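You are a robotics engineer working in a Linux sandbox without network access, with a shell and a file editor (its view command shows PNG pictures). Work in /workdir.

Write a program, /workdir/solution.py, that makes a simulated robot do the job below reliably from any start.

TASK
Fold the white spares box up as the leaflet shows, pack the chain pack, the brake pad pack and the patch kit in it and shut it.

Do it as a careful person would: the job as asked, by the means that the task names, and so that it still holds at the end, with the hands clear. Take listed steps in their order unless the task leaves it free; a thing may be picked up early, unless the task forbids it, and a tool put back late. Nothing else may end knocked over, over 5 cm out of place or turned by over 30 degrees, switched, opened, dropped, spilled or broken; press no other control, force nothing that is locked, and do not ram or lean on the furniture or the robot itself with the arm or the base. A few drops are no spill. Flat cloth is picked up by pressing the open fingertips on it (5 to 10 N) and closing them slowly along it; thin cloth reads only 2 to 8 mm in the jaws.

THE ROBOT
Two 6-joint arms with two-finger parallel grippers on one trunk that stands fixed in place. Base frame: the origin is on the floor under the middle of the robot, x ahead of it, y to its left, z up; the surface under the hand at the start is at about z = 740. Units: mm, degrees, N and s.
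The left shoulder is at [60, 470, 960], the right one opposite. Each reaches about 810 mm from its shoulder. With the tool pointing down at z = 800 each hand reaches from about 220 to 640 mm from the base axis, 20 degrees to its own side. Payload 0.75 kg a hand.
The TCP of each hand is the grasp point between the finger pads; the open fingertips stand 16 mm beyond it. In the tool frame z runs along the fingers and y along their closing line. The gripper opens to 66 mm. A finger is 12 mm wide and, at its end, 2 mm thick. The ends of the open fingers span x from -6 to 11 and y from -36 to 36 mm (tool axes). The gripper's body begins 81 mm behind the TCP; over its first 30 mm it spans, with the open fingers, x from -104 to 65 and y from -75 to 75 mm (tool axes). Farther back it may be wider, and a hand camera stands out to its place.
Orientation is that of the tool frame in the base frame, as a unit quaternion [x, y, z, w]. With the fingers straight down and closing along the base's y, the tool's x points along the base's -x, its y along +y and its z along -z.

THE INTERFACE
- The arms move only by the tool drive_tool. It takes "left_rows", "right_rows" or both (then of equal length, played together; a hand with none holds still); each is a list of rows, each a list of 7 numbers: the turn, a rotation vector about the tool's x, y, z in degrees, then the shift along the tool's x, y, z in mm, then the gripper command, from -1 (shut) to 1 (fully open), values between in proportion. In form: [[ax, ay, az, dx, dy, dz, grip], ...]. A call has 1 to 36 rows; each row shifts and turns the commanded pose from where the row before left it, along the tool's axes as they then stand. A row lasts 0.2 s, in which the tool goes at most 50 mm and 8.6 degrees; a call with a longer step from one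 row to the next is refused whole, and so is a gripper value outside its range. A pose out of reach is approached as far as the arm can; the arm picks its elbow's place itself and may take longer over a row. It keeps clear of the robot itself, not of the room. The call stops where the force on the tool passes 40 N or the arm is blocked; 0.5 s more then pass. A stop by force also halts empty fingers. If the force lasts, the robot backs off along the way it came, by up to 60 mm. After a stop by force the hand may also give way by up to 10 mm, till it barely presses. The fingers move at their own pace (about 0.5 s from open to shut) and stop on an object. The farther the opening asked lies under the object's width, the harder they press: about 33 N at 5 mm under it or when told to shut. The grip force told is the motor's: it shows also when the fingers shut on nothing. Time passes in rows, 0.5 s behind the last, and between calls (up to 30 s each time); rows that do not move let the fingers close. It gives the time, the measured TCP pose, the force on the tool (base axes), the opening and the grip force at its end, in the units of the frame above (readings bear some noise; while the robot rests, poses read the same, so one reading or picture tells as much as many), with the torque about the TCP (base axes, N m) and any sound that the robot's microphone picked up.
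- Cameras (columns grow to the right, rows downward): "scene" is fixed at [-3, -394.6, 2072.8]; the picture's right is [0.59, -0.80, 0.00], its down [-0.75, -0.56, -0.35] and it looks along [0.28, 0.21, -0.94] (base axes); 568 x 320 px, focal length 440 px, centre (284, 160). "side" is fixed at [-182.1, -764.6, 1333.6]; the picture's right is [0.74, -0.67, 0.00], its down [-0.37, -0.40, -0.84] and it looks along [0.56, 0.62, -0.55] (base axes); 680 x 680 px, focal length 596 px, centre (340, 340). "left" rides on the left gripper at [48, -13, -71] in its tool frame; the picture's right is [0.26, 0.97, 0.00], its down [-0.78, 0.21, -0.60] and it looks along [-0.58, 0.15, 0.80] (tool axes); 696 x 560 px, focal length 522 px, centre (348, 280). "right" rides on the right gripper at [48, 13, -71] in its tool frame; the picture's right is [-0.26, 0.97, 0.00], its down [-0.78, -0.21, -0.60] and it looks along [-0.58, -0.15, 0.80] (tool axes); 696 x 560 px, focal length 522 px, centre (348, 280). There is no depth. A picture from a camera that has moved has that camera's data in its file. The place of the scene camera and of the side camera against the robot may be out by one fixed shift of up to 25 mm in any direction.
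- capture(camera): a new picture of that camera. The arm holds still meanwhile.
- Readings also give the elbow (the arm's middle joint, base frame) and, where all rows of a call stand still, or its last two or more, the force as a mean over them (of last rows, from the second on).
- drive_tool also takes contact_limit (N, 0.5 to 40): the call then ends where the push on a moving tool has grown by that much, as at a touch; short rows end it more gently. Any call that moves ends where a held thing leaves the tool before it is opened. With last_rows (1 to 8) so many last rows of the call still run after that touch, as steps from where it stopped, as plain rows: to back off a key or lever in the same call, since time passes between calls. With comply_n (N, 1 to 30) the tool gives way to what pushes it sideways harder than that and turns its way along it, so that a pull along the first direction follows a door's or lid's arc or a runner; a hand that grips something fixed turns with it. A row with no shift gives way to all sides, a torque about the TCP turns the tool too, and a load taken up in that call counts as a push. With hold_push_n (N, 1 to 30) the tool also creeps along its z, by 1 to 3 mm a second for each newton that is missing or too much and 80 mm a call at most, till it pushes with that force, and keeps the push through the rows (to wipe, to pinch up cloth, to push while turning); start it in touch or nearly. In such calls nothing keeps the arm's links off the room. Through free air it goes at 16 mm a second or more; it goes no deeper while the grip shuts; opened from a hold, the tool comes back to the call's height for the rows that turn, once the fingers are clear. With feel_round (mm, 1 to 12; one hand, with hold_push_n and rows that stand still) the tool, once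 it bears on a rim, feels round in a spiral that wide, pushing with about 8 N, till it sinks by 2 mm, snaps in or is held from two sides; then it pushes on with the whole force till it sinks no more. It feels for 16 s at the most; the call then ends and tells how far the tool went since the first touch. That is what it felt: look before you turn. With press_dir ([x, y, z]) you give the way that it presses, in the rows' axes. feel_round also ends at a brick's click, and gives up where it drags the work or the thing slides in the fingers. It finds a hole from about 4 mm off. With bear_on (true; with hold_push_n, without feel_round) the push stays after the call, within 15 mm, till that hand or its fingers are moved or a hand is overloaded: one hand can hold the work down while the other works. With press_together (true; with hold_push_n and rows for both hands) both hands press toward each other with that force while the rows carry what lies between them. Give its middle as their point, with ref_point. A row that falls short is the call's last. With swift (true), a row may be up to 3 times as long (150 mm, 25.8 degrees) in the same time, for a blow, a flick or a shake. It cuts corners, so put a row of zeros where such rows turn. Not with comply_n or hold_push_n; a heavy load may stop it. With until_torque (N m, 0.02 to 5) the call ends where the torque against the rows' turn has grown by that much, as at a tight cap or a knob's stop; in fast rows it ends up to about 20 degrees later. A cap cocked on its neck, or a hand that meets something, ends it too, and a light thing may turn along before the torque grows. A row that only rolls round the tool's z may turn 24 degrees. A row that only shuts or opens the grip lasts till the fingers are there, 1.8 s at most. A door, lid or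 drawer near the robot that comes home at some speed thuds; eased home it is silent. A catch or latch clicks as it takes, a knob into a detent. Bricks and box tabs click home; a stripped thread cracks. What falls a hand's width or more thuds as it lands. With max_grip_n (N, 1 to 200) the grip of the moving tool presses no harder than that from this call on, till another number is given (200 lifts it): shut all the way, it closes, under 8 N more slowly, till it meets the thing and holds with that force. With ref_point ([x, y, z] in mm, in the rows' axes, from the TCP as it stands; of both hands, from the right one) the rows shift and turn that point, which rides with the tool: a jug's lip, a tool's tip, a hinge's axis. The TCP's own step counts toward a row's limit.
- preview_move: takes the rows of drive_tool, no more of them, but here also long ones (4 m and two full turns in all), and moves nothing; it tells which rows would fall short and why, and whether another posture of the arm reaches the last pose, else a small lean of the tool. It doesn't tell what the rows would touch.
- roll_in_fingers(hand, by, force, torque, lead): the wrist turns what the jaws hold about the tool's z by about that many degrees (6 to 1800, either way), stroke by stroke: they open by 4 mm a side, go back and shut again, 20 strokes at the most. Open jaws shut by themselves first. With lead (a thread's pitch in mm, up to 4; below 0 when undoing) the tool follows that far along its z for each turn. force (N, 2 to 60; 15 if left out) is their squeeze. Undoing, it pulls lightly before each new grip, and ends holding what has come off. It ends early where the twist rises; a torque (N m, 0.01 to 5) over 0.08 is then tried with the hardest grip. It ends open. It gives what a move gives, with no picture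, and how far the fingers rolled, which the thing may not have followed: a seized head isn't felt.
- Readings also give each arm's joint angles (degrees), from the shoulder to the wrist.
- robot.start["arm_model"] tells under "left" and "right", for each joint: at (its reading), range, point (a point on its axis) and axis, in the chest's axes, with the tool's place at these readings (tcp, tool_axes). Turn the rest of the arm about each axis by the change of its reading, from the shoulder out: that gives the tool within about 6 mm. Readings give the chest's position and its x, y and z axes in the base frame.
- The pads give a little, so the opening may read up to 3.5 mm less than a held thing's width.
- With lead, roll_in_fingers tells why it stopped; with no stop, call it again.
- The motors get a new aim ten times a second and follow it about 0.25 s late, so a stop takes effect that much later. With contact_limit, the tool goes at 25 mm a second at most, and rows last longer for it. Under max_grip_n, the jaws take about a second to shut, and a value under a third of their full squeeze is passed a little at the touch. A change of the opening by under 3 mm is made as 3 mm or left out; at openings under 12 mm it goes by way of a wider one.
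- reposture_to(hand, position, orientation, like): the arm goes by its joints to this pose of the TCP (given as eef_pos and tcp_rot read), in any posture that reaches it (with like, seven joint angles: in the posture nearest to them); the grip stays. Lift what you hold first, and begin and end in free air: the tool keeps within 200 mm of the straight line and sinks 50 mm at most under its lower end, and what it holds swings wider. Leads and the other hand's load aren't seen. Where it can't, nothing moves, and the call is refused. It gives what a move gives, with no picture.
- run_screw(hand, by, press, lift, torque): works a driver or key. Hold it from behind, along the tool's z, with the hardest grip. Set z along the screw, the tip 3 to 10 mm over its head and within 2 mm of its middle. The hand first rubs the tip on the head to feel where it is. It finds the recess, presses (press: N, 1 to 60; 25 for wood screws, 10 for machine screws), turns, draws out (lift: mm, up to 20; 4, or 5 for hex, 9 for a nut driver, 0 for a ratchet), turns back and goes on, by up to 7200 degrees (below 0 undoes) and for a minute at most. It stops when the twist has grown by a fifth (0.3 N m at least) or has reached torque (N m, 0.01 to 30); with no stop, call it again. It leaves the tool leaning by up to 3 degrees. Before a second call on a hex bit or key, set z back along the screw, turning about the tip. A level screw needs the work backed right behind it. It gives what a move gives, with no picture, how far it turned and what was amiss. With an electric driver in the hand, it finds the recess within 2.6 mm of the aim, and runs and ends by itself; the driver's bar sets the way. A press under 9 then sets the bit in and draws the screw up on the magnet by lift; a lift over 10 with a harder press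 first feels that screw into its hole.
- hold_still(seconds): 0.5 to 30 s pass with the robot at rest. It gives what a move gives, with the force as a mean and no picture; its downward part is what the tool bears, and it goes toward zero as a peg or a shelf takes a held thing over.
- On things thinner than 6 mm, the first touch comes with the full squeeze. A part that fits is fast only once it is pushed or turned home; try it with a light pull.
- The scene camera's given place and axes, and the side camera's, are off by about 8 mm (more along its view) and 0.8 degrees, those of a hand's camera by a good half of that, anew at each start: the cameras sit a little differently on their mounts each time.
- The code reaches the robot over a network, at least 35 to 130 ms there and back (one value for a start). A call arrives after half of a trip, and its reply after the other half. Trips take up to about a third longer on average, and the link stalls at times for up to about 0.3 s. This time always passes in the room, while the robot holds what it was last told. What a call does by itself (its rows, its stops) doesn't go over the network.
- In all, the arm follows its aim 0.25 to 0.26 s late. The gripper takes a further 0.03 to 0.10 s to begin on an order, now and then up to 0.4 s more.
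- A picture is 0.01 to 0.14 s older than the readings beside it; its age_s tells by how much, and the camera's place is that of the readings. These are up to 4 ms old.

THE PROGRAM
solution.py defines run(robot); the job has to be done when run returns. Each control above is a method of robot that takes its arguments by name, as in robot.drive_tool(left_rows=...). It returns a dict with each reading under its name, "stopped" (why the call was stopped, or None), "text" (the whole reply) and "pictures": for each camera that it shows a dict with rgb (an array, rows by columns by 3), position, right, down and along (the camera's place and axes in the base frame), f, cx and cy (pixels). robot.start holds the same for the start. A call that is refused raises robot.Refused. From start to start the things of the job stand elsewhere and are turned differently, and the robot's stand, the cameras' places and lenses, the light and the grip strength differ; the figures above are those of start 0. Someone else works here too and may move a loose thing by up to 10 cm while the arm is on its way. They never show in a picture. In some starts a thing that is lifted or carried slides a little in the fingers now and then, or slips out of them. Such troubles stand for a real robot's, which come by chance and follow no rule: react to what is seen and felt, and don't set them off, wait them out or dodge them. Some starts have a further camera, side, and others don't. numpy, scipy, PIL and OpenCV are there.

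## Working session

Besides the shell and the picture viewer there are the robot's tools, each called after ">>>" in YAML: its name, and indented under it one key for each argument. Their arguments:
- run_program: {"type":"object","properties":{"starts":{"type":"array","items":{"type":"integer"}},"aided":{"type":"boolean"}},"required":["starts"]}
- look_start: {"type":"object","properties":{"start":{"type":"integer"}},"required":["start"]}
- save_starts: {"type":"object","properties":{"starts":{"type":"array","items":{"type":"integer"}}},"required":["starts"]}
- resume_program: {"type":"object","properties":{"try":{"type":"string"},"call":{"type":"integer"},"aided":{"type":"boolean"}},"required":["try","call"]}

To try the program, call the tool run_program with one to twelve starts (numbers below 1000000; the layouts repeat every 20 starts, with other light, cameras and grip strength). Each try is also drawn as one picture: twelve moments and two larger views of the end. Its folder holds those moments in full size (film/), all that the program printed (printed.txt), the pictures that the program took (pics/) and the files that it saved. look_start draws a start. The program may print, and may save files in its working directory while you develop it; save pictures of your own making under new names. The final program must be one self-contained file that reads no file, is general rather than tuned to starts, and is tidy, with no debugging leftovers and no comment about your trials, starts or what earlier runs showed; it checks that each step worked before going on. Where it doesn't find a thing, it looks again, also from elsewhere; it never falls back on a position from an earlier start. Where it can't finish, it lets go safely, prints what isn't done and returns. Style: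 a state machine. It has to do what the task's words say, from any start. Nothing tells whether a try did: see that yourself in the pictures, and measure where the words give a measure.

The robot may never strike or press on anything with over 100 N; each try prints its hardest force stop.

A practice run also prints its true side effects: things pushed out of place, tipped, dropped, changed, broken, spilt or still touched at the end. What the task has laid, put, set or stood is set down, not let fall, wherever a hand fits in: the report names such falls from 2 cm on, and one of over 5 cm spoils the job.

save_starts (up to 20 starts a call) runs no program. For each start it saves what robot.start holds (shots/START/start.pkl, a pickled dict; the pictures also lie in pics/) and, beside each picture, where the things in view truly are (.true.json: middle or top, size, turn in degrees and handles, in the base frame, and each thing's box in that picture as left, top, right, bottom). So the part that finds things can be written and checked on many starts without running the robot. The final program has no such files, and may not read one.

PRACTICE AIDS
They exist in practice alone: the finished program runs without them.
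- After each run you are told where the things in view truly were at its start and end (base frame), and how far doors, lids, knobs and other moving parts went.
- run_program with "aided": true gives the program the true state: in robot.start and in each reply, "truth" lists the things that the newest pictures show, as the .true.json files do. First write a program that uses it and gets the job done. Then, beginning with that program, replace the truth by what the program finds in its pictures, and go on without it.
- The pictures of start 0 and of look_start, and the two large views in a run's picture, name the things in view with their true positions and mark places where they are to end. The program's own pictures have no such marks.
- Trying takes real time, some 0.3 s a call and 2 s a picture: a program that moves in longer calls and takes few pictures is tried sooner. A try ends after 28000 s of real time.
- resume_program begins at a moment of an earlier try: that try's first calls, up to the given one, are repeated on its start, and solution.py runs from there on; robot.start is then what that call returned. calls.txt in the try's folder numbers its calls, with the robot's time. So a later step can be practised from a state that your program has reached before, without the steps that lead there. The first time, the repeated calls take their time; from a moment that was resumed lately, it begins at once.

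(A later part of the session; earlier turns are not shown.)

```bash
cd /workdir/dev; cat f_folds.py
```

```text
# ---------------------------------------------------------------- folding

class Folds:
    """The ways of folding a crease and of moving the blank."""

    def __init__(self, lookout):
        self.lookout, self.body, self.sight, self.arms = lookout, lookout.body, lookout.sight, lookout.arms

    def approach(self, hand, plan, ways, height=100):
        """Picks the easiest way for plan(box, *way), looks from above its first pose, and returns that way."""
        costs = []
        for toll, *way in ways:
            poses = plan(self.sight.box, *way)
            costs.append(toll + self.arms[hand].strain([poses[0].shifted(height * EZ)] + poses))
        if min(costs) == np.inf:
            raise Setback("the place is out of reach")
        way = ways[int(np.argmin(costs))][1:]
        self.cost = f'[{min(costs):.0f} ' + ' '.join(map(str, way)) + ']' #dev
        first = plan(self.sight.box, *way)[0]
        self.body.travel(hand, Pose(first.tip() + height * EZ, first.R, FULL_GAP), self.sight.headroom() if hand == "right" else SAFE)
        if self.sight.look(hand, least=10) is False:
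            raise Setback("the box is not where it was")
        return way

    def over_crease(self, name, plan):
        ways = [(abs(along) / 3 + 4 * abs(slant), along, flip, slant)
                for along in GRASP_AT[name] for flip in (1, -1) for slant in (0, 10, -10)]
        way = self.approach("right", lambda box, *way: plan(Hinge(box, name, *way), bend(box, name)), ways)
        return Hinge(self.sight.box, name, *way), bend(self.sight.box, name)

    def expect(self, name, angle, doubt=10):
        """Takes this as the likely bend of a crease."""
        self.sight.expect(name, angle - bend(self.sight.box, name) + self.sight.box[name], doubt)
        if name == "inner":
            self.sight.loosen("rim", 3)

    def thumb_stroke(self, name):
        """One fingertip pins the parent panel, the other nips the free edge, and the hand rolls about the first."""
        arm, work, length = self.arms["right"], self.body.work, LENGTH[name]
        top, press = 44, 22
        hinge, angle = self.over_crease(name, lambda h, _: [h.thumb(8, LEVEL, FULL_GAP), h.thumb(8, top, 40)])
        margin, aside = (-1.5, 12 + angle / 5) if name == "front" else (4.5, angle / 5)
        inset = min(FULL_GAP - margin - gap_on_edge(length, 0, angle, 0), 11 + angle / 3)
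        gap = gap_on_edge(length, inset, angle, LEVEL)
        wide = min(FULL_GAP, gap + 5 + angle / 8)
        self.sight.stirred(8, 2)
        self.sight.loosen(name, 12)
        self.body.move("right", hinge.thumb(inset - aside, LEVEL, wide, (70 if name == "front" else 22) + length * sin(angle)),
                       hinge.thumb(inset - aside, LEVEL, wide, 10, pace=12), hinge.thumb(inset, LEVEL, wide, 6, pace=6))
        work("right", hinge.thumb(inset, LEVEL, wide, pace=4), hinge.thumb(inset, LEVEL, wide, press=press))
        press += np.clip(27 - arm.force[2], -8, 10)
        work("right", hinge.thumb(inset, LEVEL, gap, press=press, grip=wide), hinge.thumb(inset, LEVEL, gap, press=press, grip=gap - 14),
             max_grip_n=12)
        slid = gap - arm.gap
        log(f's{slid:.0f}F{arm.force[2]:.0f}') #dev
        leans = np.r_[np.linspace(LEVEL, 14, 7)[1:], np.linspace(14, top, 6)[1:]]
        gaps = [gap_on_edge(length, inset, angle, lean) - slid for lean in leans]
        work("right", *(hinge.thumb(inset, lean, g, press=press - lean / 6, grip=max(0, g - 9)) for lean, g in zip(leans, gaps)))
        where(self, hinge, name) #dev
        peak = top + np.degrees(np.arcsin(min(1, (inset - slid) * sin(top) / length + sin(angle))))
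        held = arm.squeeze > 5 or angle > 20
        self.expect(name, max(angle, sprung_back(name, peak)) if held else angle + 4)
        work("right", hinge.thumb(inset, top, arm.gap, press=5, grip=arm.gap),
             *(hinge.thumb(inset, top - 10 * t, arm.gap + (FULL_GAP - arm.gap) * t, press=4) for t in (0.25, 0.5, 0.75, 1, 1)),
             hinge.thumb(inset, top - 15, FULL_GAP, 15), hinge.thumb(inset, 5, FULL_GAP, 60), hinge.thumb(inset, 5, FULL_GAP, 150),
             max_grip_n=200)

    def fold_over(self, name, goal):
        """One fingertip pins the parent panel while the other goes round the crease, behind the raised panel."""
        def plan(hinge, angle):
            inset, path, _ = fold_over_path(LENGTH[name], angle, goal)
            return [hinge.thumb(inset, lean, gap, press=16) for lean, gap in [(0, FULL_GAP)] + path]
        hinge, angle = self.over_crease(name, plan)
        inset, path, peak = fold_over_path(LENGTH[name], angle, goal)
        poses = plan(hinge, angle)
        self.sight.stirred(8, 2.5)
        self.expect(name, max(angle, SET_SHARE * (peak - 10)), 14)
        self.body.move("right", hinge.thumb(inset - 8, 0, FULL_GAP, 60), hinge.thumb(inset - 8, 0, FULL_GAP, 15, pace=15),
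                       hinge.thumb(inset, 0, FULL_GAP, 7, pace=6))
        self.body.work("right", hinge.thumb(inset, 0, FULL_GAP, pace=4), *poses, poses[-1], max_grip_n=200)
        self.body.dwell(9)
        log(f'a{inset:.0f} pk{peak:.0f}'); where(self, hinge, name) #dev
        self.body.work("right", *(hinge.thumb(inset, lean, gap, press=8) for lean, gap in path[-2:5:-2]),
                       hinge.thumb(inset, 15, FULL_GAP, press=4), hinge.thumb(inset, 5, FULL_GAP, 60), hinge.thumb(inset, 5, FULL_GAP, 150))

    def pinch_and_lean(self, name, goal, lift=-4.0):
        """Takes a raised panel by its faces and swings it about its crease."""
        radius = 22

        def held(hinge, angle, gap=0.0, sink=0.0, **options):
            return Pose(hinge.polar(radius, angle) + sink * EZ, hinge.axes(angle - 90), gap, **options)

        def plan(hinge, angle):
            lean = np.clip(angle - 62, -30, 0)
            tip = hinge.at(LENGTH[name] * cos(angle) + 9 + (LENGTH[name] * sin(angle) - 19) * np.tan(np.radians(lean)), 19)
            return [Pose(tip, hinge.axes(lean), 50, hinge.outer), held(hinge, lean + 90, pace=5),
                    held(hinge, lean + 90, sink=-2, grip=0)] + [
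                held(hinge, a, sink=lift * min(1, (a - lean - 90) / 40), grip=0, pace=14) for a in np.linspace(lean + 95, goal, 6)]
        hinge, angle = self.over_crease(name, plan)
        poses = plan(hinge, angle)
        self.sight.stirred(10, 3)
        self.sight.loosen(name, 10)
        self.body.move("right", backed_off(poses[0], 55), backed_off(poses[0], 0, 12))
        self.body.work("right", *poses[1:3], max_grip_n=200)
        if not 0.8 < self.arms["right"].gap < 6:
            raise Setback(f"the {name} is not between the fingers")
        self.body.work("right", *poses[3:])
        self.body.dwell(14)
        where(self, hinge, name) #dev
        rest = SET_SHARE * goal
        self.sight.expect(name, rest, 8)
        self.body.work("right", *(held(hinge, a, grip=0, pace=14) for a in np.linspace(goal, rest + 5, 4)),
                       held(hinge, rest + 5, grip=24))
        self.withdraw("right", held(hinge, rest + 5, 24))

    def shove(self, panel, target):
        """Drags the middle of a flat panel to a place by pressing on it."""
        def plan(box, tilt, spin):
            start = middle_of(box, panel)
            R, shift = leaning("right", start, tilt, spin), np.r_[target[:2] - start[:2], 0]
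            return [Pose(start, R, 0), Pose(start, R, 0, push=-12 * EZ),
                    Pose(start + shift, R, 0, push=6 * unit(shift) - 12 * EZ, pace=12), Pose(start + shift, R, 0, push=-3 * EZ)]
        poses = plan(self.sight.box, *self.approach("right", plan, [(tilt + abs(spin) / 10, tilt, spin) for tilt in (0, 15, 28)
                                                                     for spin in (0, 90, -90)]))
        self.body.move("right", poses[0].shifted(10 * EZ))
        shift = poses[-1].tip() - poses[0].tip()
        for name, step in zip("xy", shift):
            self.sight.expect(name, self.sight.box[name] + 0.8 * step, 4 + 0.3 * np.linalg.norm(shift))
        self.sight.stirred(0, 2 + 0.08 * np.linalg.norm(shift))
        self.body.work("right", poses[0].shifted(0, 5), *poses[1:])
        self.lift_off("right")

    def take(self, hand, pose, shut):
        """Slides the open fingers onto a panel and shuts them."""
        self.body.move(hand, backed_off(pose, 45), backed_off(pose, 0, 12))
        self.body.work(hand, Pose(shut.tip(), shut.R, 14, pace=6), Pose(shut.tip(), shut.R, 14, grip=0), max_grip_n=200)
        self.arms[hand].aim = shut
        if not 0.8 < self.arms[hand].gap < 7:
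            raise Setback("the card is not between the fingers")

    def let_go(self, hand, pose, gap=20):
        self.body.work(hand, pose, Pose(pose.tip(), pose.R, gap, grip=gap))
        self.withdraw(hand, Pose(pose.tip(), pose.R, gap))

    def withdraw(self, hand, pose):
        clear = backed_off(pose, 55)
        self.body.move(hand, clear, Pose(clear.tip() + 60 * EZ, clear.R, FULL_GAP))

    def carry(self, x, y, yaw):
        """Moves the box on the bench by one of its side walls."""
        def plan(box, s, along, flip, slant):
            name = "far side" if s > 0 else "near side"
            def hold(box, **options):
                return pinch(box, name, (s * 126, along), (-s * cos(slant), sin(slant)), flip, **options)
            held = box.but({name: max(box[name], 80)})
            beyond = np.clip(0.12 * (vec(x, y) - box.origin[:2]), -5, 5)
            there = held.but({"x": x + beyond[0], "y": y + beyond[1], "yaw": yaw})
            return [hold(box.but({name: (box[name] + held[name]) / 2}), gap=32), hold(held, grip=0), hold(there, grip=0, pace=12)]
        ways = [(abs(slant) + abs(along) / 4 + 20 * (along > 0), s, along, flip, slant) for s in (1, -1) for along in (-40, 0, 40)
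                for flip in (1, -1) for slant in (0, 15, 30) if self.sight.box["far side" if s > 0 else "near side"] > 55]
        way = self.approach("right", plan, ways)
        beside, held, there = plan(self.sight.box, *way)
        self.sight.stirred(6, 2)
        self.take("right", beside, held)
        self.sight.loosen("far side" if way[0] > 0 else "near side", 2)
        for name, value, doubt in (("x", x, 8), ("y", y, 8), ("yaw", yaw, 4)):
            self.sight.expect(name, value, doubt)
        self.let_go("right", there, 30)

    def hold_down(self, hand, spot, panel="base", force=12, tilts=(0, 10, 20, 30), spins=(0, 90, -90)):
        """Leaves a hand's shut fingertips pressing on a flat panel."""
        def plan(box, tilt, spin):
            tip = box.at(*spot, CARD, panel)
            return [Pose(tip, leaning(hand, tip, tilt, spin), 0)]
        way = self.approach(hand, plan, [(k * 10 + abs(spin) / 3, tilt, spin) for k, tilt in enumerate(tilts) for spin in spins])
        pose, = plan(self.sight.box, *way)
        self.press(hand, pose, force)

    def press(self, hand, pose, force):
        self.body.move(hand, pose.shifted(70 * EZ), pose.shifted(12 * EZ))
        self.sight.stirred(3, 1)
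        self.body.work(hand, pose.shifted(0, 5), Pose(pose.tip(), pose.R, pose.gap, push=-force * EZ))
        self.lookout.pressing.add(hand)

    def lift_off(self, hand):
        aim = self.arms[hand].aim
        self.lookout.pressing.discard(hand)
        self.body.move(hand, aim.shifted(8 * EZ, 6), aim.shifted(70 * EZ), Pose(aim.tip() + 130 * EZ, aim.R, FULL_GAP))

    def fold_ear(self, name, goal):
        """Takes an ear by its top edge and turns it well past the right angle, since it springs back."""
        side = PANELS[name][0]
        s, t = (1 if "far" in name else -1), (1 if "front" in name else -1)

        def plan(box, upright, flip):
            def hold(wall, angle, **options):
                return pinch(box.but({side: wall, name: angle}), name, (s * 137, t * (EAR_V + 33)), (-s, 0), flip, **options)
            wall = max(upright, box[side])
            return [hold((box[side] + wall) / 2, box[name], gap=30)] + [
                hold(wall, angle, grip=0, pace=20) for angle in np.r_[np.linspace(box[name], goal, 9), 125, 105, 90]]
        way = self.approach("right", plan, [(abs(upright - 80), upright, flip) for upright in (80, 87) for flip in (1, -1)])
        beside, *held = plan(self.sight.box, *way)
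        self.sight.stirred(6, 2)
        self.sight.loosen(side, 2)
        self.sight.loosen(name, 8)
        self.take("right", beside, held[0])
        self.sight.expect(name, 80, 16)
        self.body.work("right", *held[1:-3])
        self.body.dwell(9)
        log(f'{self.body.robot.T[name]:.0f}') #dev
        self.body.work("right", *held[-3:-1])
        self.let_go("right", held[-1])

    def pin(self, spot, panel, gap, leans, force=16):
        """Leaves the right hand's fingertips pressing on a flat panel, side by side, the hand leaning toward the lid."""
        def plan(box, lean):
            return [Pose(box.but({"front": 0}).at(*spot, CARD, panel), frame(box.v * sin(lean) - EZ * cos(lean), box.u), gap)]
        pose, = plan(self.sight.box, *self.approach("right", plan, [(20 * k, lean) for k, lean in enumerate(leans)]))
        self.press("right", pose, force)

    def lever_inner_wall(self, goal, along):
        """A finger of the left hand goes under the inner wall and levers it over, which bends the rim first."""
        def bent(box, angle):
            rim = np.clip(angle - 34, angle / 3, 90)
            return box.but({"rim": rim, "inner": angle - rim})

        def plan(box, flip, slant):
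            hinge, first = Hinge(box, "inner", along, flip, slant), max(0, bend(box, "inner") - 25)
            R, poses = hinge.axes(-41), []
            for angle in np.linspace(first, goal, 11):
                tip = bent(box, angle).at(along, HALF_V + WALL + RIM + 33 + 9 * min(1, angle / 100), 0, "inner")
                tip[2] = max(tip[2], BENCH + 3)
                gap = FULL_GAP - (40 * min(1, angle / 65) if along else 0)
                poses.append(Pose(tip, R, gap, hinge.outer, 3 * (hinge.up * cos(angle) - hinge.out * sin(angle)) * (angle > first), pace=8))
            return [poses[0].shifted(36 * hinge.out + 11 * hinge.up), poses[0].shifted(27 * hinge.out, 6)] + poses
        poses = plan(self.sight.box, *self.approach("left", plan, [(abs(slant), flip, slant) for flip in (1, -1) for slant in (0, -10, -20)]))
        self.sight.stirred(5, 2)
        self.sight.loosen("inner", 15)
        self.body.move("left", *poses[:2])
        self.body.work("left", *poses[2:], max_grip_n=200)
        self.body.dwell(8)
        T = self.body.robot.T; log(f"{T['front']:.0f},{T['rim']:.0f},{T['inner']:.0f}") #dev
        self.sight.expect("rim", goal / 2, 10)
        self.sight.expect("inner", 15, 16)
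        self.sight.loosen("front", 2.5)
        self.body.work("left", *poses[-2:-9:-1], backed_off(poses[-8], 45))
        self.lift_off("left")

    def roll_front(self):
        """The left hand pushes the front wall up, turns the inner wall down over the ears and squeezes its tabs home."""
        def plan(box, along, flip, slant):
            hinge, steepest = Hinge(box, "front", along, flip), -46
            poses = [Pose(box.but({"front": angle}).at(along, HALF_V + 34, 0, "front"), hinge.axes(steepest), FULL_GAP,
                          hinge.outer, -3 * hinge.out * (angle > 70), pace=12) for angle in np.linspace(box["front"] - 14, 84, 8)]
            for t in np.linspace(0, 1, 10):
                turned = bend(box, "inner") + (155 - bend(box, "inner")) * t + 40 * t * (1 - t)
                rim = box["rim"] + (90 - box["rim"]) * t
                rolled = box.but({"front": 81 + 7 * t ** 2, "rim": rim, "inner": turned - rim})
                behind = rolled.at(along, HALF_V + 30 - 16 * t, 0, "front")
                across = behind - rolled.at(along, HALF_V + WALL + RIM + 40 + 5 * t, 0, "inner")
                hinge.slant, lean = slant * t, np.degrees(np.arctan2(across @ hinge.up, across @ hinge.out))
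                poses.append(Pose(behind, hinge.axes(np.clip(lean, steepest, -2)), max(14, np.linalg.norm(across)), hinge.outer,
                                  -2 * hinge.out - 6 * t * hinge.up, pace=6))
            return [poses[0].shifted(35 * hinge.out + 12 * hinge.up)] + poses
        ways = [(abs(slant), -20, 1, slant) for slant in (0, -10, -20)]
        way = self.approach("left", plan, ways)
        poses = plan(self.sight.box, *way)
        self.sight.stirred(6, 2.5)
        self.body.move("left", poses[0])
        for name, angle in (("front", 55), ("inner", 50)):
            self.sight.expect(name, angle, 18)
        self.body.work("left", *poses[1:], max_grip_n=200)
        def show(k): T = self.body.robot.T; log(f"{k}:{T['front']:.0f},{T['rim']:.0f},{T['inner']:.0f}/g{arm.gap:.1f}") #dev
        hinge, arm = Hinge(self.sight.box, "front", *way), self.arms["left"]
        show(0) #dev

        def astride(height, lean, gap, **options):
            return Pose(hinge.at(CARD / 2, height), hinge.axes(lean), gap, hinge.outer, **options)
        self.body.work("left", astride(8, -8, 36, pace=5), astride(4, -4, 40, pace=3, push=-3 * EZ), astride(4, -4, 40, pace=3))
        self.body.work("left", astride(6, -2, 30, pace=3), *[astride(6, -2, 24, grip=0, pace=3)] * 2)
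        show(1) #dev
        for _ in range(6):
            if arm.gap < 9.5:
                break
            for lean in (-18, -2):
                self.body.work("left", astride(8, lean, arm.gap, grip=0, pace=6))
            show(2) #dev
        if arm.gap < 9.5:
            for name in ("front", "rim", "inner", "far side", "near side", "far front ear", "near front ear"):
                self.sight.expect(name, 89.6, 2.5 if name in ("rim", "inner") else 1)
            self.sight.loosen("front", 6)
        self.let_go("left", astride(8, -2, 10, grip=0), 24)

    def lift_lid(self):
        """Takes the flap by its faces and lifts the lid off the bench, far enough for it to stay clear."""
        def plan(box, flip, slant):
            def hold(angle, **options):
                return pinch(swung(box, angle), "flap", (0, FLAP_V - 24), (sin(slant), cos(slant)), flip, **options)
            first = box["back"] + box["lid"]
            return [hold(first, gap=32)] + [hold(angle, grip=0, pace=14) for angle in np.linspace(first, 62, 12)]
        ways = [(2 * abs(slant), flip, slant) for flip in (1, -1) for slant in (0, 15, -15)]
        beside, *held = plan(self.sight.box, *self.approach("right", plan, ways))
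        self.sight.stirred(4, 2)
        self.take("right", beside, held[0])
        self.sight.expect("back", 18, 8)
        self.sight.expect("lid", 1, 3)
        self.sight.loosen("flap", 3)
        self.body.work("right", *held[1:])
        self.body.dwell(10)
        self.body.work("right", *held[-2:4:-1])
        self.let_go("right", held[4], 30)

    def raise_lid(self):
        """A finger goes under the lid and swings it up, until the back wall has stood upright for a while."""
        def plan(box, flip, slant):
            hinge = Hinge(box, "back", 0, flip, slant)
            arc = [swung(box, angle).at(0, FLAP_V + 18, 0, "lid") for angle in np.linspace(box["back"] + box["lid"] - 9, 106, 14)]
            poses = [Pose(point, hinge.axes(-41), FULL_GAP, hinge.outer, pace=11) for point in arc]
            return [backed_off(poses[0], 55)] + poses
        ways = [(abs(slant), flip, slant) for flip in (1, -1) for slant in (0, 15, -15)]
        poses = plan(self.sight.box, *self.approach("right", plan, ways))
        self.body.move("right", poses[0])
        self.sight.expect("back", 35, 10)
        self.sight.expect("lid", 3, 6)
        self.sight.loosen("flap", 4)
        for name in ("far back ear", "near back ear"):
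            self.sight.expect(name, max(89.5, self.sight.box[name]), 2)
        self.sight.stirred(4, 2)
        self.body.work("right", *poses[1:], max_grip_n=200)
        self.body.dwell(10)
        T = self.body.robot.T; log(f"{T['back']:.0f},{T['lid']:.0f},{T['flap']:.0f}/y{T['y']:.0f}", self.arms['right'].force.round()[1:]) #dev
        self.body.work("right", *poses[-2:-11:-1])
        self.withdraw("right", poses[-10])

    def shut_lid(self):
        """The right fingertips push the lid up from behind and down onto the box, while the left ones guide its flap in."""
        def on_lid(box, angle, lean, turn, **options):
            R = rot(EZ, turn) @ frame(box.v * sin(lean) - EZ * cos(lean), box.u)
            return Pose(swung(box, angle).at(0, FLAP_V + 38, 0, "lid"), R, 30, **options)

        def swing(box, *way):
            arc = [on_lid(box, angle, *way, pace=14) for angle in np.linspace(box["back"] + box["lid"] - 9, 156, 14)]
            return [arc[0].shifted(-75 * box.v)] + arc

        def on_flap(box, angle, flap, lean, push=0.0):
            return Pose(swung(box, angle).but({"flap": flap}).at(0, FLAP_V - 32, 0, "flap"),
                        frame(-box.v * sin(lean) - EZ * cos(lean), -box.u), 30, push=-push * box.v, pace=5)

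        def guide(box, lean):
            arc = [on_flap(box, 156, flap, lean, 5 * t) for t in np.linspace(0, 1, 5) for flap in [box["flap"] + (109 - box["flap"]) * t]]
            return [arc[0].shifted(14 * box.v + 10 * EZ)] + arc
        def show(k): T = self.body.robot.T; log(f"{k}:{T['back']:.0f},{T['lid']:.0f},{T['flap']:.0f}/y{T['y']:.0f}", self.arms['left'].force.round()[1:]) #dev
        way = self.approach("right", swing, [(2 * abs(lean - 54) + abs(turn), lean, turn) for lean in (54, 48) for turn in (0, -15)])
        poses = swing(self.sight.box, *way)
        self.body.move("right", poses[0])
        self.sight.expect("back", 89.5, 1)
        self.sight.expect("lid", 65, 3)
        self.sight.stirred(3, 1.5)
        self.body.work("right", *poses[1:], max_grip_n=200)
        show(1) #dev
        lean, = self.approach("left", guide, [(abs(lean - 32), lean) for lean in (32, 38)], 70)
        box = self.sight.box
        poses = guide(box, lean)
        self.body.move("left", poses[0])
        self.body.work("left", *poses[1:])
        show(2) #dev
        self.body.together({"left": [on_flap(box, 164, 109, lean, 6), on_flap(box, 166, 111, lean, 8)],
                            "right": [on_lid(box, 165, *way, pace=4), on_lid(box, 171, *way, push=-6 * EZ, pace=4)]}, touching=True)
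        show(3) #dev
        self.body.move("left", self.arms["left"].aim.shifted(25 * box.v + 5 * EZ, 8), self.arms["left"].aim.shifted(45 * box.v + 70 * EZ))
        self.body.work("right", on_lid(box, 180, *way, pace=5), on_lid(box, 180, *way, push=-3 * EZ))
        self.body.dwell(15)
        self.sight.expect("y", box["y"] - 12, 8)
        self.sight.stirred(3, 2)
        self.sight.expect("back", 87.5, 2)
        self.sight.expect("lid", 88, 8)
        self.sight.expect("flap", 88, 2.5)
        self.lift_off("right")
```

```bash
cd /workdir/dev; cat dbg.py; cat y0.py; cat y1.py; cat replay.py bench.py scan.py
```

```text
# ---- development helpers
import base64, json, pickle, time, zlib
from PIL import Image
np.set_printoptions(suppress=True, precision=1, linewidth=200)
TRUE_NAMES = {'front wall': 'front', 'wall top': 'rim', 'inner wall': 'inner', 'back wall': 'back', 'lid': 'lid', 'lid flap': 'flap',
              'left side': 'far side', 'right side': 'near side', 'left front ear': 'far front ear', 'left back ear': 'far back ear',
              'right front ear': 'near front ear', 'right back ear': 'near back ear', 'left lid wing': 'far wing', 'right lid wing': 'near wing'}
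SHORT = {n: ''.join(w[0] for w in n.split()).upper() if ' ' in n else n for n in CREASES}
def true_values(things):
    v = {}; piv = {}
    for t in things or []:
        n = t['name'].replace('white spares box', '').strip()
        if n == '' and 'centre' in t:
            v.update(x=t['centre'][0], y=t['centre'][1], yaw=wrap(t['yaw'] + 180), tilt=t['tilt'])
        elif n in TRUE_NAMES: v[TRUE_NAMES[n]] = t['now']; piv[TRUE_NAMES[n]] = np.array(t['pivot'])
    if 'x' in v and not v['tilt']:
        b = Box(**{k: x for k, x in v.items() if k != 'tilt'})
        P = [(b.crease(n)[0][:2], p[:2], b.crease(n)[1][:2]) for n, p in piv.items() if n in ('front', 'back', 'far side', 'near side') or
             (abs(v.get('back', 9)) + abs(v.get('lid', 9)) < 1 and n in ('lid', 'flap', 'far wing', 'near wing'))]
        A = [[1, 0, 0], [0, 1, 0], [0, 0, 1]]; y = [0, 0, 0]
        for m, p, a in P:
            d = m - b.origin[:2]
            for nrm in [vec(-a[1], a[0])] + ([a] if abs((p - m) @ a) < 3 else []):
                A.append([*nrm, np.radians(nrm @ (-d[1], d[0]))]); y.append((p - m) @ nrm)
        s = np.linalg.lstsq(np.array(A), np.array(y), rcond=None)[0]
        v['x'] += s[0]; v['y'] += s[1]; v['yaw'] += s[2]
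    return v
def brief(v):
    return ' '.join(f"{SHORT.get(k,k)}={x:.0f}" for k, x in v.items() if k in ('x', 'y', 'yaw') or (k not in ('z','roll','pitch') and abs(x) > 1.5))
def overlay(fit):
    fit.apply(np.r_[fit.values - fit.prior, np.zeros(6 * len(fit.views))]); ims = []; n = 0
    for view, e in zip(fit.views, fit.edges):
        im = np.ascontiguousarray((view.rgb * np.where(view.hidden > 0, .7, 1)[..., None]).astype(np.uint8))
        for i, q in enumerate(view.project(place(fit.box, e.panel, e.flat))):
            c = ((255, 0, 0) if e.polarity[i] else (255, 0, 255)) if not fit.hit[n + i] else (0, 200, 0) if e.polarity[i] else (0, 120, 255)
            cv2.circle(im, (int(q[0]), int(q[1])), 2 if view.rgb.shape[0] > 400 else 0, c, -1)
        n += len(e.panel); ims.append(im)
    return ims


class Spy:
    """Wraps the robot: keeps the newest truth and counts calls."""
    def __init__(s, robot):
        s.r = robot; s.start = robot.start; s.Refused = robot.Refused; s.T = {}; s.last = robot.start; s.things = {}; s.n = 0; s.pic = None
        s.see(robot.start)
    def see(s, reply):
        s.fresh = true_values(reply.get('truth')); s.T.update(s.fresh)
        for t in reply.get('truth') or []: s.things[t['name']] = t
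        return reply
    def capture(s, camera): s.n += 1; r = s.see(s.r.capture(camera=camera)); s.pic = r['pictures'][camera]; return r
    def drive_tool(s, **k): s.n += 1; s.last = s.see(s.r.drive_tool(**k)); return s.last
    def hold_still(s, **k): s.n += 1; s.last = s.see(s.r.hold_still(**k)); return s.last
    def reposture_to(s, **k): s.n += 1; s.last = s.see(s.r.reposture_to(**k)); return s.last
    def __getattr__(s, n): return getattr(s.r, n)

def state_of(job):
    S = job.sight
    return dict(n=job.body.robot.n, T=dict(job.body.robot.T), sight={k: copy.deepcopy(v) for k, v in S.__dict__.items() if k not in ('body', 'look', 'fit')},
                job={k: copy.deepcopy(v) for k, v in job.__dict__.items() if isinstance(v, (dict, list, set, int, float, str, tuple, np.ndarray)) and k not in ('arms',)},
                arms={h: {k: (dict(v.__dict__) if k == 'aim' else copy.deepcopy(v)) for k, v in a.__dict__.items()} for h, a in job.body.arms.items()})
def load_state(job, st):
    job.body.robot.n = st['n']; job.body.robot.T = {**st['T'], **job.body.robot.T}; job.sight.__dict__.update(st['sight']); job.__dict__.update(st['job'])
    for h, a in job.body.arms.items():
        for k, v in st['arms'][h].items():
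            if k == 'aim': a.aim.__dict__.update(v)
            else: setattr(a, k, v)
def checkpoint(job, name):
    pickle.dump(state_of(job), open(f'ck_{name}.pkl', 'wb')); print(f'== {name} @{job.body.robot.n} t={job.body.robot.last["time_s"]:.0f}', brief(job.body.robot.T))
def restore(job):
    if 'CKPT' in globals(): load_state(job, pickle.loads(zlib.decompress(base64.b64decode(CKPT)))); return True
def take_truth(job):
    S = job.sight
    for k, x in job.body.robot.T.items():
        if k in ('x', 'y', 'yaw'):
            if abs(S.box[k] - x) > (4 if k != 'yaw' else 1.5) or S.doubt(k) > 3: S.expect(k, x, 3 if k != 'yaw' else 1)
        elif k != 'tilt' and (abs(S.box[k] - x) > 1 or S.doubt(k) > 2): S.expect(k, x, 1.5)
def watch(job, fix=True):
    """Logs each look; with the truth at hand, (fix) starts it from the truth, and reports its errors."""
    S, r, look = job.sight, job.body.robot, job.sight.look
    def spy_look(camera, *a, **k):
        st = state_of(job); capture = r.capture; shot = capture(camera=camera); r.capture = lambda camera: shot
        if fix and r.n > 4: take_truth(job)
        try: fit = look(camera, *a, **k)
        finally: del r.capture
        pic = {k: (cv2.imencode('.png', v)[1] if k == 'rgb' else v) for k, v in r.pic.items()}
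        pickle.dump(dict(state=st, camera=camera, args=(a, k), pic=pic, T=dict(r.T), ok=bool(fit)), open(f'look_{r.n:03d}.pkl', 'wb'))
        err = {k: S.box[k] - x for k, x in r.T.items() if k != 'tilt' and abs(S.box[k] - x) > max(4 if k in 'xy' else 1.2 if k == 'yaw' else 4, 3 * S.doubt(k))}
        if not fit or err: log(f'<{r.n}{camera[0]}', 'NOFIT' if not fit else ' '.join(f'{SHORT.get(k,k)}{x:+.0f}' for k, x in err.items()), '>')
        return fit or (fix and bool(r.T))
    S.look = spy_look
LOG = []
def log(*a): LOG.append(' '.join(str(x) for x in a))
def flush(*a): print(*a, *LOG); LOG.clear()
def where(self, H, name):
    arm = self.arms['right']; d = arm.pose().tip(H.inner) - H.origin
    T = self.body.robot.T; extra = f"{T['front']:.0f},{T['rim']:.0f},{T['inner']:.0f}" if name in ('inner', 'front') else f"{T.get(name, -1):.0f}"
    log(f"{extra}/g{arm.gap:.0f}/N{arm.squeeze:.0f}/A{d@H.out:.0f}/F{arm.force[2]:.0f}")
PARK=Pose(vec(300,250,950),DOWN,66)
class Job:
    def __init__(s, robot):
        s.body = Body(robot); s.sight = Sight(s.body); s.arms = s.body.arms; s.folds = Folds(s.body, s.sight); s.folds.job = s
    def survey(job):
        S, body = job.sight, job.body
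        S.look('scene',(200,180,12),(6,3,2)); [S.learn_mount(h) for h in HANDS]; S.look('right',(56,9,8),(32,16,8,4,3))
        [body.anchor(h) for h in HANDS]
        for u,v,spin in ((0,190,0),(-40,200,70),(0,200,-60)):
            tip=S.box.at(u,v,150); body.travel('left',Pose(tip,leaning('left',tip,22,spin),66),890); S.look('left',(24,4,6))
        body.travel('left',PARK,900)
        for u,v,spin in ((20,60,90),(20,-120,-80),(-40,0,0)):
            body.travel('right',Pose(S.box.at(u,v,170),rot(EZ,spin)@DOWN,66),900)
            S.look('right',(24,4,6))
def attempt(job,f,*a):
    r=job.body.robot; body=job.body
    try: f(*a)
    except Setback as e:
        log('!!',str(e)[:70])
        for h in HANDS:
            p=body.arms[h].pose()
            if p.tip()[2]<830:
                p=Pose(p.tip(),p.R,p.gap,grip=min(66,p.gap+15)); body.work(h,p,p.shifted(-p.R[:,2]*50),max_grip_n=200); body.anchor(h)
        job.sight.stirred(10,2)
    flush(f.__name__[:5],a[0],'->',r.T.get(a[0]) if isinstance(a[0],str) else brief(r.T))
def recentre(job,target=STATION,tol=12,yaw=0):
    T=job.body.robot.T
    off=np.hypot(T['x']-target[0],T['y']-target[1])>tol
    if max(T['far side'],T['near side'])>55:
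        if off or abs(T['yaw']-yaw)>5: attempt(job,job.folds.carry,*target,yaw)
    elif off: attempt(job,job.folds.shove,target)
PARKS={'left':PARK,'right':Pose(vec(330,-440,900),DOWN,66)}
def park(job,h):
    if np.linalg.norm(job.arms[h].aim.tip()-PARKS[h].tip())>20: job.body.travel(h,PARKS[h],890)
def st_front(job):
    F=job.folds; T=job.body.robot.T
    park(job,'left')
    for k in range(5):
        if T['rim']+T['inner']<13: attempt(job,F.thumb_stroke,'inner')
    F.pin((0,115),'front',0,(25,18),20); F.lever_inner_wall(100,-42); F.lift_off('right'); flush(brief(T))
    F.pin((0,-28),'base',36,(26,18)); F.lever_inner_wall(156,0); F.lift_off('right'); flush(brief(T)); park(job,'left')
    for k in range(5):
        if T['front']<26: attempt(job,F.thumb_stroke,'front')
    checkpoint(job,'front')
    recentre(job,vec(345,-134),8,-3)
    F.pin((0,-28),'base',36,(26,18)); F.roll_front(); F.lift_off('right'); flush(); park(job,'left')
    checkpoint(job,'rolled')
    return T['rim']>80
def st_flaps(job):
    F=job.folds; T=job.body.robot.T
    for name,place,yaw,up in (('far wing',vec(400,-140),-18,88),('near wing',vec(400,-140),6,88),('flap',vec(380,-140),0,0)):
        recentre(job,place,25,yaw)
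        for k in range(9):
            if T[name]<36: attempt(job,F.thumb_stroke,name)
            elif T[name]<up: attempt(job,F.fold_over,name,160)
    recentre(job,vec(345,-125),10,-3); park(job,'right')
    checkpoint(job,'flaps')
    return min(T['far wing'],T['near wing'])>85
def st_raise(job):
    F=job.folds; T=job.body.robot.T
    F.hold_down('left',(0,20),tilts=(20,25),spins=(145,-145)); F.lift_lid(); F.raise_lid(); F.lift_off('left',100); flush(); checkpoint(job,'raised')
    return T['back']>40
def in_box(job):
    T=job.body.robot.T; b=Box(x=T['x'],y=T['y'],yaw=T['yaw'])
    return ' '.join(f"{n[:5]}{(b.R.T@(vec(*t['centre'])-b.origin)).round()}{wrap(2*(t['yaw']-T['yaw']-90))/2:.0f}/{t['tilt']}" for n in PACKS for t in [job.body.robot.things.get(n)] if t)
def st_pack(job):
    P=Packing(job.body,job.sight); P.observe()
    for n in PACKS:
        tilt=P.pick(n,BERTHS[n]); P.put(n,tilt,BERTHS[n]); LOG.clear()
    P.inventory(); flush(in_box(job)); checkpoint(job,'packed'); return True
PARK=Pose(vec(300,250,950),DOWN,66)
class Job:
    def __init__(s, robot):
        s.body = Body(robot); s.sight = Sight(s.body); s.arms = s.body.arms; s.folds = Folds(s.body, s.sight); s.folds.job = s
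    def survey(job):
        S, body = job.sight, job.body
        S.look('scene',(200,180,12),(6,3,2)); [S.learn_mount(h) for h in HANDS]; S.look('right',(56,9,8),(32,16,8,4,3))
        [body.anchor(h) for h in HANDS]
        for u,v,spin in ((0,190,0),(-40,200,70),(0,200,-60)):
            tip=S.box.at(u,v,150); body.travel('left',Pose(tip,leaning('left',tip,22,spin),66),890); S.look('left',(24,4,6))
        body.travel('left',PARK,900)
        for u,v,spin in ((20,60,90),(20,-120,-80),(-40,0,0)):
            body.travel('right',Pose(S.box.at(u,v,170),rot(EZ,spin)@DOWN,66),900)
            S.look('right',(24,4,6))
def attempt(job,f,*a):
    r=job.body.robot; body=job.body
    try: f(*a)
    except Setback as e:
        log('!!',str(e)[:70])
        for h in HANDS:
            p=body.arms[h].pose()
            if p.tip()[2]<830:
                p=Pose(p.tip(),p.R,p.gap,grip=min(66,p.gap+15)); body.work(h,p,p.shifted(-p.R[:,2]*50),max_grip_n=200); body.anchor(h)
        job.sight.stirred(10,2)
    flush(f.__name__[:5],a[0],'->',r.T.get(a[0]) if isinstance(a[0],str) else brief(r.T))
def recentre(job,target=STATION,tol=12,yaw=0):
    T=job.body.robot.T
    off=np.hypot(T['x']-target[0],T['y']-target[1])>tol
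    if max(T['far side'],T['near side'])>55:
        if off or abs(T['yaw']-yaw)>5: attempt(job,job.folds.carry,*target,yaw)
    elif off: attempt(job,job.folds.shove,target)
PARKS={'left':PARK,'right':Pose(vec(330,-440,900),DOWN,66)}
def park(job,h):
    if np.linalg.norm(job.arms[h].aim.tip()-PARKS[h].tip())>20: job.body.travel(h,PARKS[h],890)
def st_front(job):
    F=job.folds; T=job.body.robot.T
    park(job,'left')
    for k in range(5):
        if T['rim']+T['inner']<13: attempt(job,F.thumb_stroke,'inner')
    F.pin((0,115),'front',0,(25,18),20); F.lever_inner_wall(100,-42); F.lift_off('right'); flush(brief(T))
    F.pin((0,-28),'base',36,(26,18)); F.lever_inner_wall(156,0); F.lift_off('right'); flush(brief(T)); park(job,'left')
    for k in range(5):
        if T['front']<26: attempt(job,F.thumb_stroke,'front')
    checkpoint(job,'front')
    recentre(job,vec(345,-134),8,-3)
    F.pin((0,-28),'base',36,(26,18)); F.roll_front(); F.lift_off('right'); flush(); park(job,'left')
    checkpoint(job,'rolled')
    return T['rim']>80
def st_flaps(job):
    F=job.folds; T=job.body.robot.T
    for name,place,yaw,up in (('far wing',vec(400,-140),-18,88),('near wing',vec(400,-140),6,88),('flap',vec(380,-140),0,0)):
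        recentre(job,place,25,yaw)
        for k in range(9):
            if T[name]<36: attempt(job,F.thumb_stroke,name)
            elif T[name]<up: attempt(job,F.fold_over,name,160)
    recentre(job,vec(345,-125),10,-3); park(job,'right')
    checkpoint(job,'flaps')
    return min(T['far wing'],T['near wing'])>85
def st_raise(job):
    F=job.folds; T=job.body.robot.T
    F.hold_down('left',(0,20),tilts=(20,25),spins=(145,-145)); F.lift_lid(); F.raise_lid(); F.lift_off('left',100); flush(); checkpoint(job,'raised')
    return T['back']>40
def in_box(job):
    T=job.body.robot.T; b=Box(x=T['x'],y=T['y'],yaw=T['yaw'])
    return ' '.join(f"{n[:5]}{(b.R.T@(vec(*t['centre'])-b.origin)).round()}{wrap(2*(t['yaw']-T['yaw']-90))/2:.0f}/{t['tilt']}" for n in PACKS for t in [job.body.robot.things.get(n)] if t)
def st_pack(job):
    P=Packing(job.body,job.sight); P.observe()
    for n in PACKS:
        tilt=P.pick(n,BERTHS[n]); P.put(n,tilt,BERTHS[n]); LOG.clear()
    P.inventory(); flush(in_box(job)); checkpoint(job,'packed'); return True
def run(robot):
    job=Job(Spy(robot)); watch(job); r=job.body.robot; F=job.folds; body=job.body
    restore(job); T=r.T; r.capture(camera='scene'); take_truth(job)
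    try:
        attempt(job,F.fold_over,'flap',119)
        recentre(job,vec(345,-125),10,-3); park(job,'right'); checkpoint(job,'flaps')
        if st_raise(job) or T['back']>25:
            st_pack(job); park(job,'left'); F.shut_lid()
    finally: flush()
"""replay.py out.png run/look_NNN.pkl ... : refits logged looks offline and draws them"""
import sys,glob,types
src=''.join(open(f).read() for f in sorted(glob.glob('/workdir/dev/[a-h]_*.py'))+['/workdir/dev/dbg.py']); exec(compile(src,'sol','exec'))
def load(path):
    d=pickle.load(open(path if path.startswith('/') else '/workdir/runs/'+path,'rb')); st=d['state']
    if 'pic' in d: d['pics']={d['camera']:d['pic']}; d['kw']={'least':12}
    pics={c:{**p,'rgb':cv2.imdecode(p['rgb'],1)} for c,p in d['pics'].items()}
    robot=types.SimpleNamespace(T={},capture=lambda camera:{'pictures':pics})
    body=types.SimpleNamespace(robot=robot,arms={})
    for h in HANDS:
        a=Arm.__new__(Arm); a.aim=Pose.__new__(Pose); body.arms[h]=a
    S=Sight.__new__(Sight); S.body=body
    job=types.SimpleNamespace(body=body,sight=S); load_state(job,st)
    return S,d
def errors(box,T): return ' '.join(f'{SHORT.get(k,k)}{box[k]-x:+.1f}' for k,x in T.items() if k!='tilt' and abs(box[k]-x)>(1.9 if k in('x','y') else .7 if k=='yaw' else 2.5))
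if __name__=='__main__':
    ims=[]
    for p in sys.argv[2:]:
        if '.pkl' not in p: a,b=p.split('/'); p=glob.glob(f'/workdir/runs/{a}*/look_{b}.pkl')[0]
        S,d=load(p); before=errors(S.box,d['T']); ok=S.look(*d['pics'],**d['kw']); f=S.fit
        print(p[14:],ok,f.count,round(f.share,2),round(f.surprise),'| before',before,'| after',errors(f.box,d['T']))
        ims+=[cv2.resize(im,(464,373),interpolation=cv2.INTER_AREA) if len(ims)+len(sys.argv)>4 else cv2.resize(im,(696,560)) for im in overlay(f)]
    n=3 if len(sys.argv)>4 else 2; ims=[cv2.resize(im,(464,373) if n==3 else (696,560)) for im in ims]
    while len(ims)%n: ims.append(ims[0]*0)
    Image.fromarray(np.vstack([np.hstack(ims[i:i+n]) for i in range(0,len(ims),n)])).save(sys.argv[1])
"""bench.py [-v] run-glob ... : refits logged looks unseeded; lists those that fail or end wrong"""
import sys,os
os.environ['OMP_NUM_THREADS']='1'; os.environ['OPENBLAS_NUM_THREADS']='1'
from replay import *
from multiprocessing import Pool
def one(p):
    S,d=load(p); T=d['T']
    def err(): return {k:S.box[k]-x for k,x in T.items() if k!='tilt' and abs(S.box[k]-x)>max(4 if k in 'xy' else 1.5 if k=='yaw' else 5,0)}
    e0=err(); d0={k:S.doubt(k) for k in e0}; t=time.process_time(); ok=S.look(*d['pics'],**d['kw']); t=time.process_time()-t; e1=err(); f=S.fit
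    bad={k:x for k,x in e1.items() if abs(x)>3*S.doubt(k) and (k not in e0 or abs(e0[k])<3.5*d0[k])}
    s=lambda e,dd: ' '.join(f'{SHORT.get(k,k)}{x:+.0f}~{dd(k):.0f}' for k,x in e.items())
    return bool(ok),bool(bad),t,f"{p.split('/')[-2].replace('_start','s')}/{p[-7:-4]}{''.join(c[0] for c in d['pics'])} {ok} {f.count} {f.share:.2f} | {s(e0,d0.get) if len(e0)<7 else 'many'} | {s(e1,S.doubt) if ok else ''}"
if __name__=='__main__':
    cv2.setNumThreads(1)
    ps=sorted(p for g in sys.argv[1:] if g[0]!='-' for p in glob.glob(f'/workdir/runs/{g}/look_*.pkl'))
    R=Pool(2).map(one,ps)
    for ok,bad,t,s in R:
        if '-q' not in sys.argv and (not ok or bad or '-v' in sys.argv): print(s)
    print(len(R),'looks; nofit',sum(not r[0] for r in R),'wrong',sum(r[0] and r[1] for r in R),'mean s',round(np.mean([r[2] for r in R]),2))
"""offline reach scans: cost(op,args,box)"""
import sys,glob,types
src=''.join(open(f).read() for f in sorted(glob.glob('/workdir/dev/[a-h]_*.py'))+['/workdir/dev/dbg.py']); exec(compile(src,'sol','exec'))
class Got(Exception): pass
def arm(h):
    a=Arm.__new__(Arm); a.hand=h; return a
def cost(op,args,box):
    F=Folds.__new__(Folds); F.arms={h:arm(h) for h in HANDS}; F.sight=types.SimpleNamespace(box=box)
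    def travel(*a): raise Got()
    F.body=types.SimpleNamespace(travel=travel,work=None); LOG.clear()
    try: getattr(F,op)(*args)
    except Got: return LOG[-1].strip('[] ')
    except Setback: return '-'
def table(ops,base,xs,ys,yaws=(0,)):
    for x in xs:
        for y in ys:
            for yaw in yaws:
                print(x,y,yaw,' | '.join(cost(op,a,Box(**{**base,'x':x,'y':y,'yaw':yaw})).ljust(14) for op,*a in ops))
def plans(op,args,box):
    """the plan and ways of an op"""
    F=Folds.__new__(Folds); F.arms={h:arm(h) for h in HANDS}; F.sight=types.SimpleNamespace(box=box); F.body=types.SimpleNamespace(work=None); out=[]
    def ap(hand,plan,ways,height=100): out.extend([hand,plan,ways,height]); raise Got()
    F.approach=ap
    try: getattr(F,op)(*args)
    except Got: return out
def why(op,args,box):
    hand,plan,ways,height=plans(op,args,box); A=arm(hand)
    for toll,*way in ways:
        P=plan(box,*way); P=[P[0].shifted(height*EZ)]+P; c=A.strain(P)
        if c<np.inf: q=A.follow(P); print(way,round(c),'q',q.min(0).round(),q.max(0).round()); continue
        k=next(k for k in range(1,len(P)+1) if A.follow(P[:k]) is None)-1
        q=joints_for(hand,P[k].tcp,P[k].R); q0=A.follow(P[:k]) if k else None
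        print(way,'fails at',k,'of',len(P),None if q is None else q.round(),'prev',None if q0 is None else q0[-1].round(),(GRIPPER_BODY[hand]@P[k].R.T+P[k].tcp)[:,2].min().round())
```

```bash
cd /workdir/dev; sed -n 25,89p y2.py; grep -h "==" ../runs/04[0-9]*/printed.txt ../runs/05[0-6]*/printed.txt | cut -c1-170 | tail -22; ls ../runs | tail -5
```

```text
    def where(self,H,name):
        arm=self.arms['right']; d=[arm.pose().tip(f)-H.origin for f in (H.inner,H.outer)]
        log(f"{self.body.robot.T[name]:.0f}/g{arm.gap:.0f}/A{d[0]@H.out:.0f}/F{arm.force[2]:.0f}")

    def thumb_up(self, name):
        arm, work, length = self.arms["right"], self.body.work, LENGTH[name]
        inset, top, press, pull = min(9, (FULL_GAP - length) / 2), 44, 20, PULL
        hinge = self.over_crease(name, lambda h: [h.thumb(inset, LEVEL, FULL_GAP), h.thumb(inset, top, 40)])
        angle = self.sight.box[name]
        self.sight.stirred(8, 2)
        self.body.move("right", *(hinge.thumb(inset, LEVEL, FULL_GAP, h, pace=pace) for h, pace in ((25, 20), (8, 8))))
        work("right", hinge.thumb(inset, LEVEL, FULL_GAP, pace=4), hinge.thumb(inset, LEVEL, FULL_GAP, press=press))
        for _ in range(3):
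            gap = gap_on_edge(length, inset, angle, LEVEL)
            work("right", *[hinge.thumb(inset, LEVEL, gap, 0, press, pull, grip=0)] * 3, max_grip_n=SQ); log('|'); self.where(hinge,name)
            leans = np.linspace(LEVEL, top, 9)[1:]
            gaps = [arm.gap - gap + gap_on_edge(length, inset, angle, lean) for lean in leans]
            work("right", *(hinge.thumb(inset, lean, g, 0, press, pull, grip=0) for lean, g in zip(leans, gaps))); self.where(hinge,name)
            held = arm.gap > gaps[-1] - 8
            work("right", hinge.thumb(inset, top, arm.gap, press=6, grip=0), hinge.thumb(inset, top - 12, min(FULL_GAP, arm.gap + 14), press=8),
                 hinge.thumb(inset, 10, FULL_GAP, press=10), hinge.thumb(inset, LEVEL, FULL_GAP, press=press if held else 0), max_grip_n=200)
            angle = self.body.robot.T[name]
            if not held or angle > 45:
                break
        self.body.move("right", hinge.thumb(inset, LEVEL, FULL_GAP, 70))
        self.sight.expect(name, angle, 5)

    def fold_over(self, name, goal):
        def poses(hinge):
            inset, path, _ = fold_over_path(LENGTH[name], self.sight.box[name], goal)
            return [hinge.thumb(inset, lean, gap, press=16) for lean, gap in [(0, FULL_GAP)] + path]
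        hinge = self.over_crease(name, poses)
        inset, path, peak = fold_over_path(LENGTH[name], self.sight.box[name], goal); log(f'a{inset:.0f} pk{peak:.0f}')
        self.sight.stirred(8, 2)
        self.body.move("right", *(hinge.thumb(inset, 0, FULL_GAP, h, pace=pace) for h, pace in ((60, 20), (8, 12))))
        self.body.work("right", hinge.thumb(inset, 0, FULL_GAP, pace=4), *poses(hinge), poses(hinge)[-1], max_grip_n=200); self.where(hinge,name)
        back = [hinge.thumb(inset, lean, gap, press=8) for lean, gap in path[-2::-2] + [(0, FULL_GAP)]]
        self.body.work("right", *back)
        self.body.move("right", hinge.thumb(inset, 0, FULL_GAP, 70))
        self.sight.expect(name, sprung_back(peak), 5)
PULL,SQ=7,13
def attempt(job,f,name,*a):
    r=job.body.robot; body=job.body
    try: f(name,*a)
    except Setback as e: log(str(e)[:90]); body.move('right',body.arms['right'].pose().shifted(EZ*60)); body.anchor('right'); job.sight.stirred(10,2)
    job.sight.expect(name,r.T[name],5)
    flush(name,'->',r.T[name])

def run(robot):
    job=self=Job(Spy(robot)); watch(job); r=job.body.robot; body=job.body; restore(job)
    for name in ('near side','far side'):
        arm, work, length = self.arms["right"], self.body.work, LENGTH[name]
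        inset, top, press, pull = min(9, (FULL_GAP - length) / 2), 44, 20, PULL
        hinge = self.over_crease(name, lambda h: [h.thumb(inset, LEVEL, FULL_GAP), h.thumb(inset, top, 40)])
        def rep():
            r.capture(camera='right'); d=[arm.pose().tip(f)-hinge.origin for f in (hinge.inner,hinge.outer)]
            e=to_rotvec(arm.pose().R@arm.aim.R.T)
            print(r.n,f"{r.T[name]:.0f} g{arm.gap:.1f} N{arm.squeeze:.0f} A{d[0]@hinge.out:.1f},{d[0][2]+1.5:.1f},{d[0]@hinge.axis:.1f} B{d[1]@hinge.out:.1f},{d[1][2]+1.5:.1f}",arm.force,e,f"x{r.T['x']:.1f} t{r.T['tilt']}")
        self.body.move("right", *(hinge.thumb(inset, LEVEL, FULL_GAP, h, pace=pace) for h, pace in ((25, 20), (8, 8))))
        work("right", hinge.thumb(inset, LEVEL, FULL_GAP, pace=4), hinge.thumb(inset, LEVEL, FULL_GAP, press=press)); rep()
        gap = gap_on_edge(length, inset, 0, LEVEL)
        work("right", *[hinge.thumb(inset, LEVEL, gap, 0, press, pull, grip=0)] * 3, max_grip_n=SQ); rep()
        for lean in (3,9,15,21,27):
            work("right", hinge.thumb(inset, lean, arm.gap, 0, press, pull, grip=0)); rep()
        self.body.move("right", hinge.thumb(inset, 10, FULL_GAP, 70)); job.sight.stirred(8,2)
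== farwing @310 t=757 x=400 y=-140 yaw=-17 front=90 FS=90 NS=90 rim=88 inner=91 FFE=90 FBE=80 NFE=90 NBE=81
== nearwing @353 t=860 x=403 y=-137 yaw=2 front=90 FS=90 NS=90 rim=88 inner=91 FFE=90 FBE=80 NFE=90 NBE=81 NW=95
== flap @369 t=900 x=403 y=-133 yaw=2 front=90 FS=90 NS=90 rim=88 inner=91 FFE=90 FBE=80 NFE=90 NBE=81 NW=95 flap=53
== flaps @376 t=917 x=353 y=-127 yaw=-3 front=90 FS=90 NS=90 rim=88 inner=91 FFE=90 FBE=80 NFE=90 NBE=81 NW=95 flap=53
== held @380 t=924 x=353 y=-127 yaw=-3 front=90 FS=90 NS=90 rim=88 inner=91 FFE=90 FBE=80 NFE=90 NBE=81 NW=95 flap=53
== raised @390 t=952 x=351 y=-123 yaw=-3 front=90 FS=90 NS=90 rim=88 inner=91 FFE=90 FBE=81 NFE=90 NBE=82 NW=95 flap=53
== farwing @281 t=721 x=385 y=-132 yaw=-20 front=90 FS=90 NS=90 rim=88 inner=91 FFE=90 FBE=80 NFE=90 NBE=81 FW=94
== nearwing @313 t=813 x=400 y=-135 yaw=2 front=90 FS=90 NS=90 rim=88 inner=91 FFE=90 FBE=80 NFE=90 NBE=81 FW=94 NW=95
== flap @327 t=852 x=402 y=-129 yaw=2 front=90 FS=90 NS=90 rim=88 inner=91 FFE=90 FBE=80 NFE=90 NBE=81 FW=94 NW=95 flap=48
== flaps @334 t=870 x=350 y=-125 yaw=-3 front=90 FS=90 NS=90 rim=88 inner=91 FFE=90 FBE=80 NFE=90 NBE=81 FW=94 NW=95 flap=48
== held @338 t=877 x=350 y=-126 yaw=-3 front=90 FS=90 NS=90 rim=88 inner=91 FFE=90 FBE=80 NFE=90 NBE=81 FW=94 NW=95 flap=48
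== raised @348 t=905 x=349 y=-122 yaw=-2 front=90 FS=89 back=4 NS=89 rim=88 inner=91 FFE=90 FBE=81 NFE=90 NBE=82 lid=7 FW=94 NW=95 flap=48
== lifted @345 t=899 x=350 y=-126 yaw=-3 front=90 FS=89 back=6 NS=90 rim=88 inner=91 FFE=90 FBE=81 NFE=90 NBE=82 lid=23 FW=94 NW=95 flap=49
== raised @356 t=926 x=353 y=-118 yaw=-1 front=90 FS=89 back=3 NS=90 rim=88 inner=91 FFE=90 FBE=89 NFE=90 NBE=89 lid=47 FW=94 NW=95 flap=49
== lowered @365 t=943 x=351 y=-122 yaw=-0 front=90 FS=89 back=3 NS=90 rim=88 inner=91 FFE=90 FBE=96 NFE=90 NBE=96 lid=95 FW=94 NW=95 flap=99
== raised @358 t=928 x=363 y=-109 yaw=-4 front=90 FS=89 back=21 NS=89 rim=88 inner=91 FFE=90 FBE=89 NFE=90 NBE=89 lid=42 FW=94 NW=95 flap=41
== ears @182 t=484 x=365 y=-240 yaw=-3 FS=83 NS=83 FFE=89 FBE=94 NFE=86 NBE=92
== front @233 t=609 x=366 y=-265 yaw=2 front=30 FS=83 NS=83 rim=73 inner=17 FFE=89 FBE=94 NFE=86 NBE=87
== rolled @257 t=658 x=343 y=-143 yaw=-3 front=90 FS=90 NS=90 rim=84 inner=95 FFE=90 FBE=94 NFE=90 NBE=87
== flaps @350 t=917 x=354 y=-125 yaw=-3 front=90 FS=90 NS=90 rim=84 inner=95 FFE=90 FBE=94 NFE=90 NBE=87 FW=93 NW=95 flap=47
== lifted @362 t=950 x=354 y=-124 yaw=-3 front=90 FS=90 back=23 NS=90 rim=84 inner=95 FFE=90 FBE=94 NFE=90 NBE=88 lid=2 FW=93 NW=95 flap=47
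== raised @372 t=976 x=359 y=-108 yaw=-1 front=90 FS=90 back=29 NS=90 rim=84 inner=95 FFE=90 FBE=94 NFE=90 NBE=88 lid=22 FW=93 NW=95 flap=47
059_start0
060_start0
061_start0
062_start0
063_start0
```

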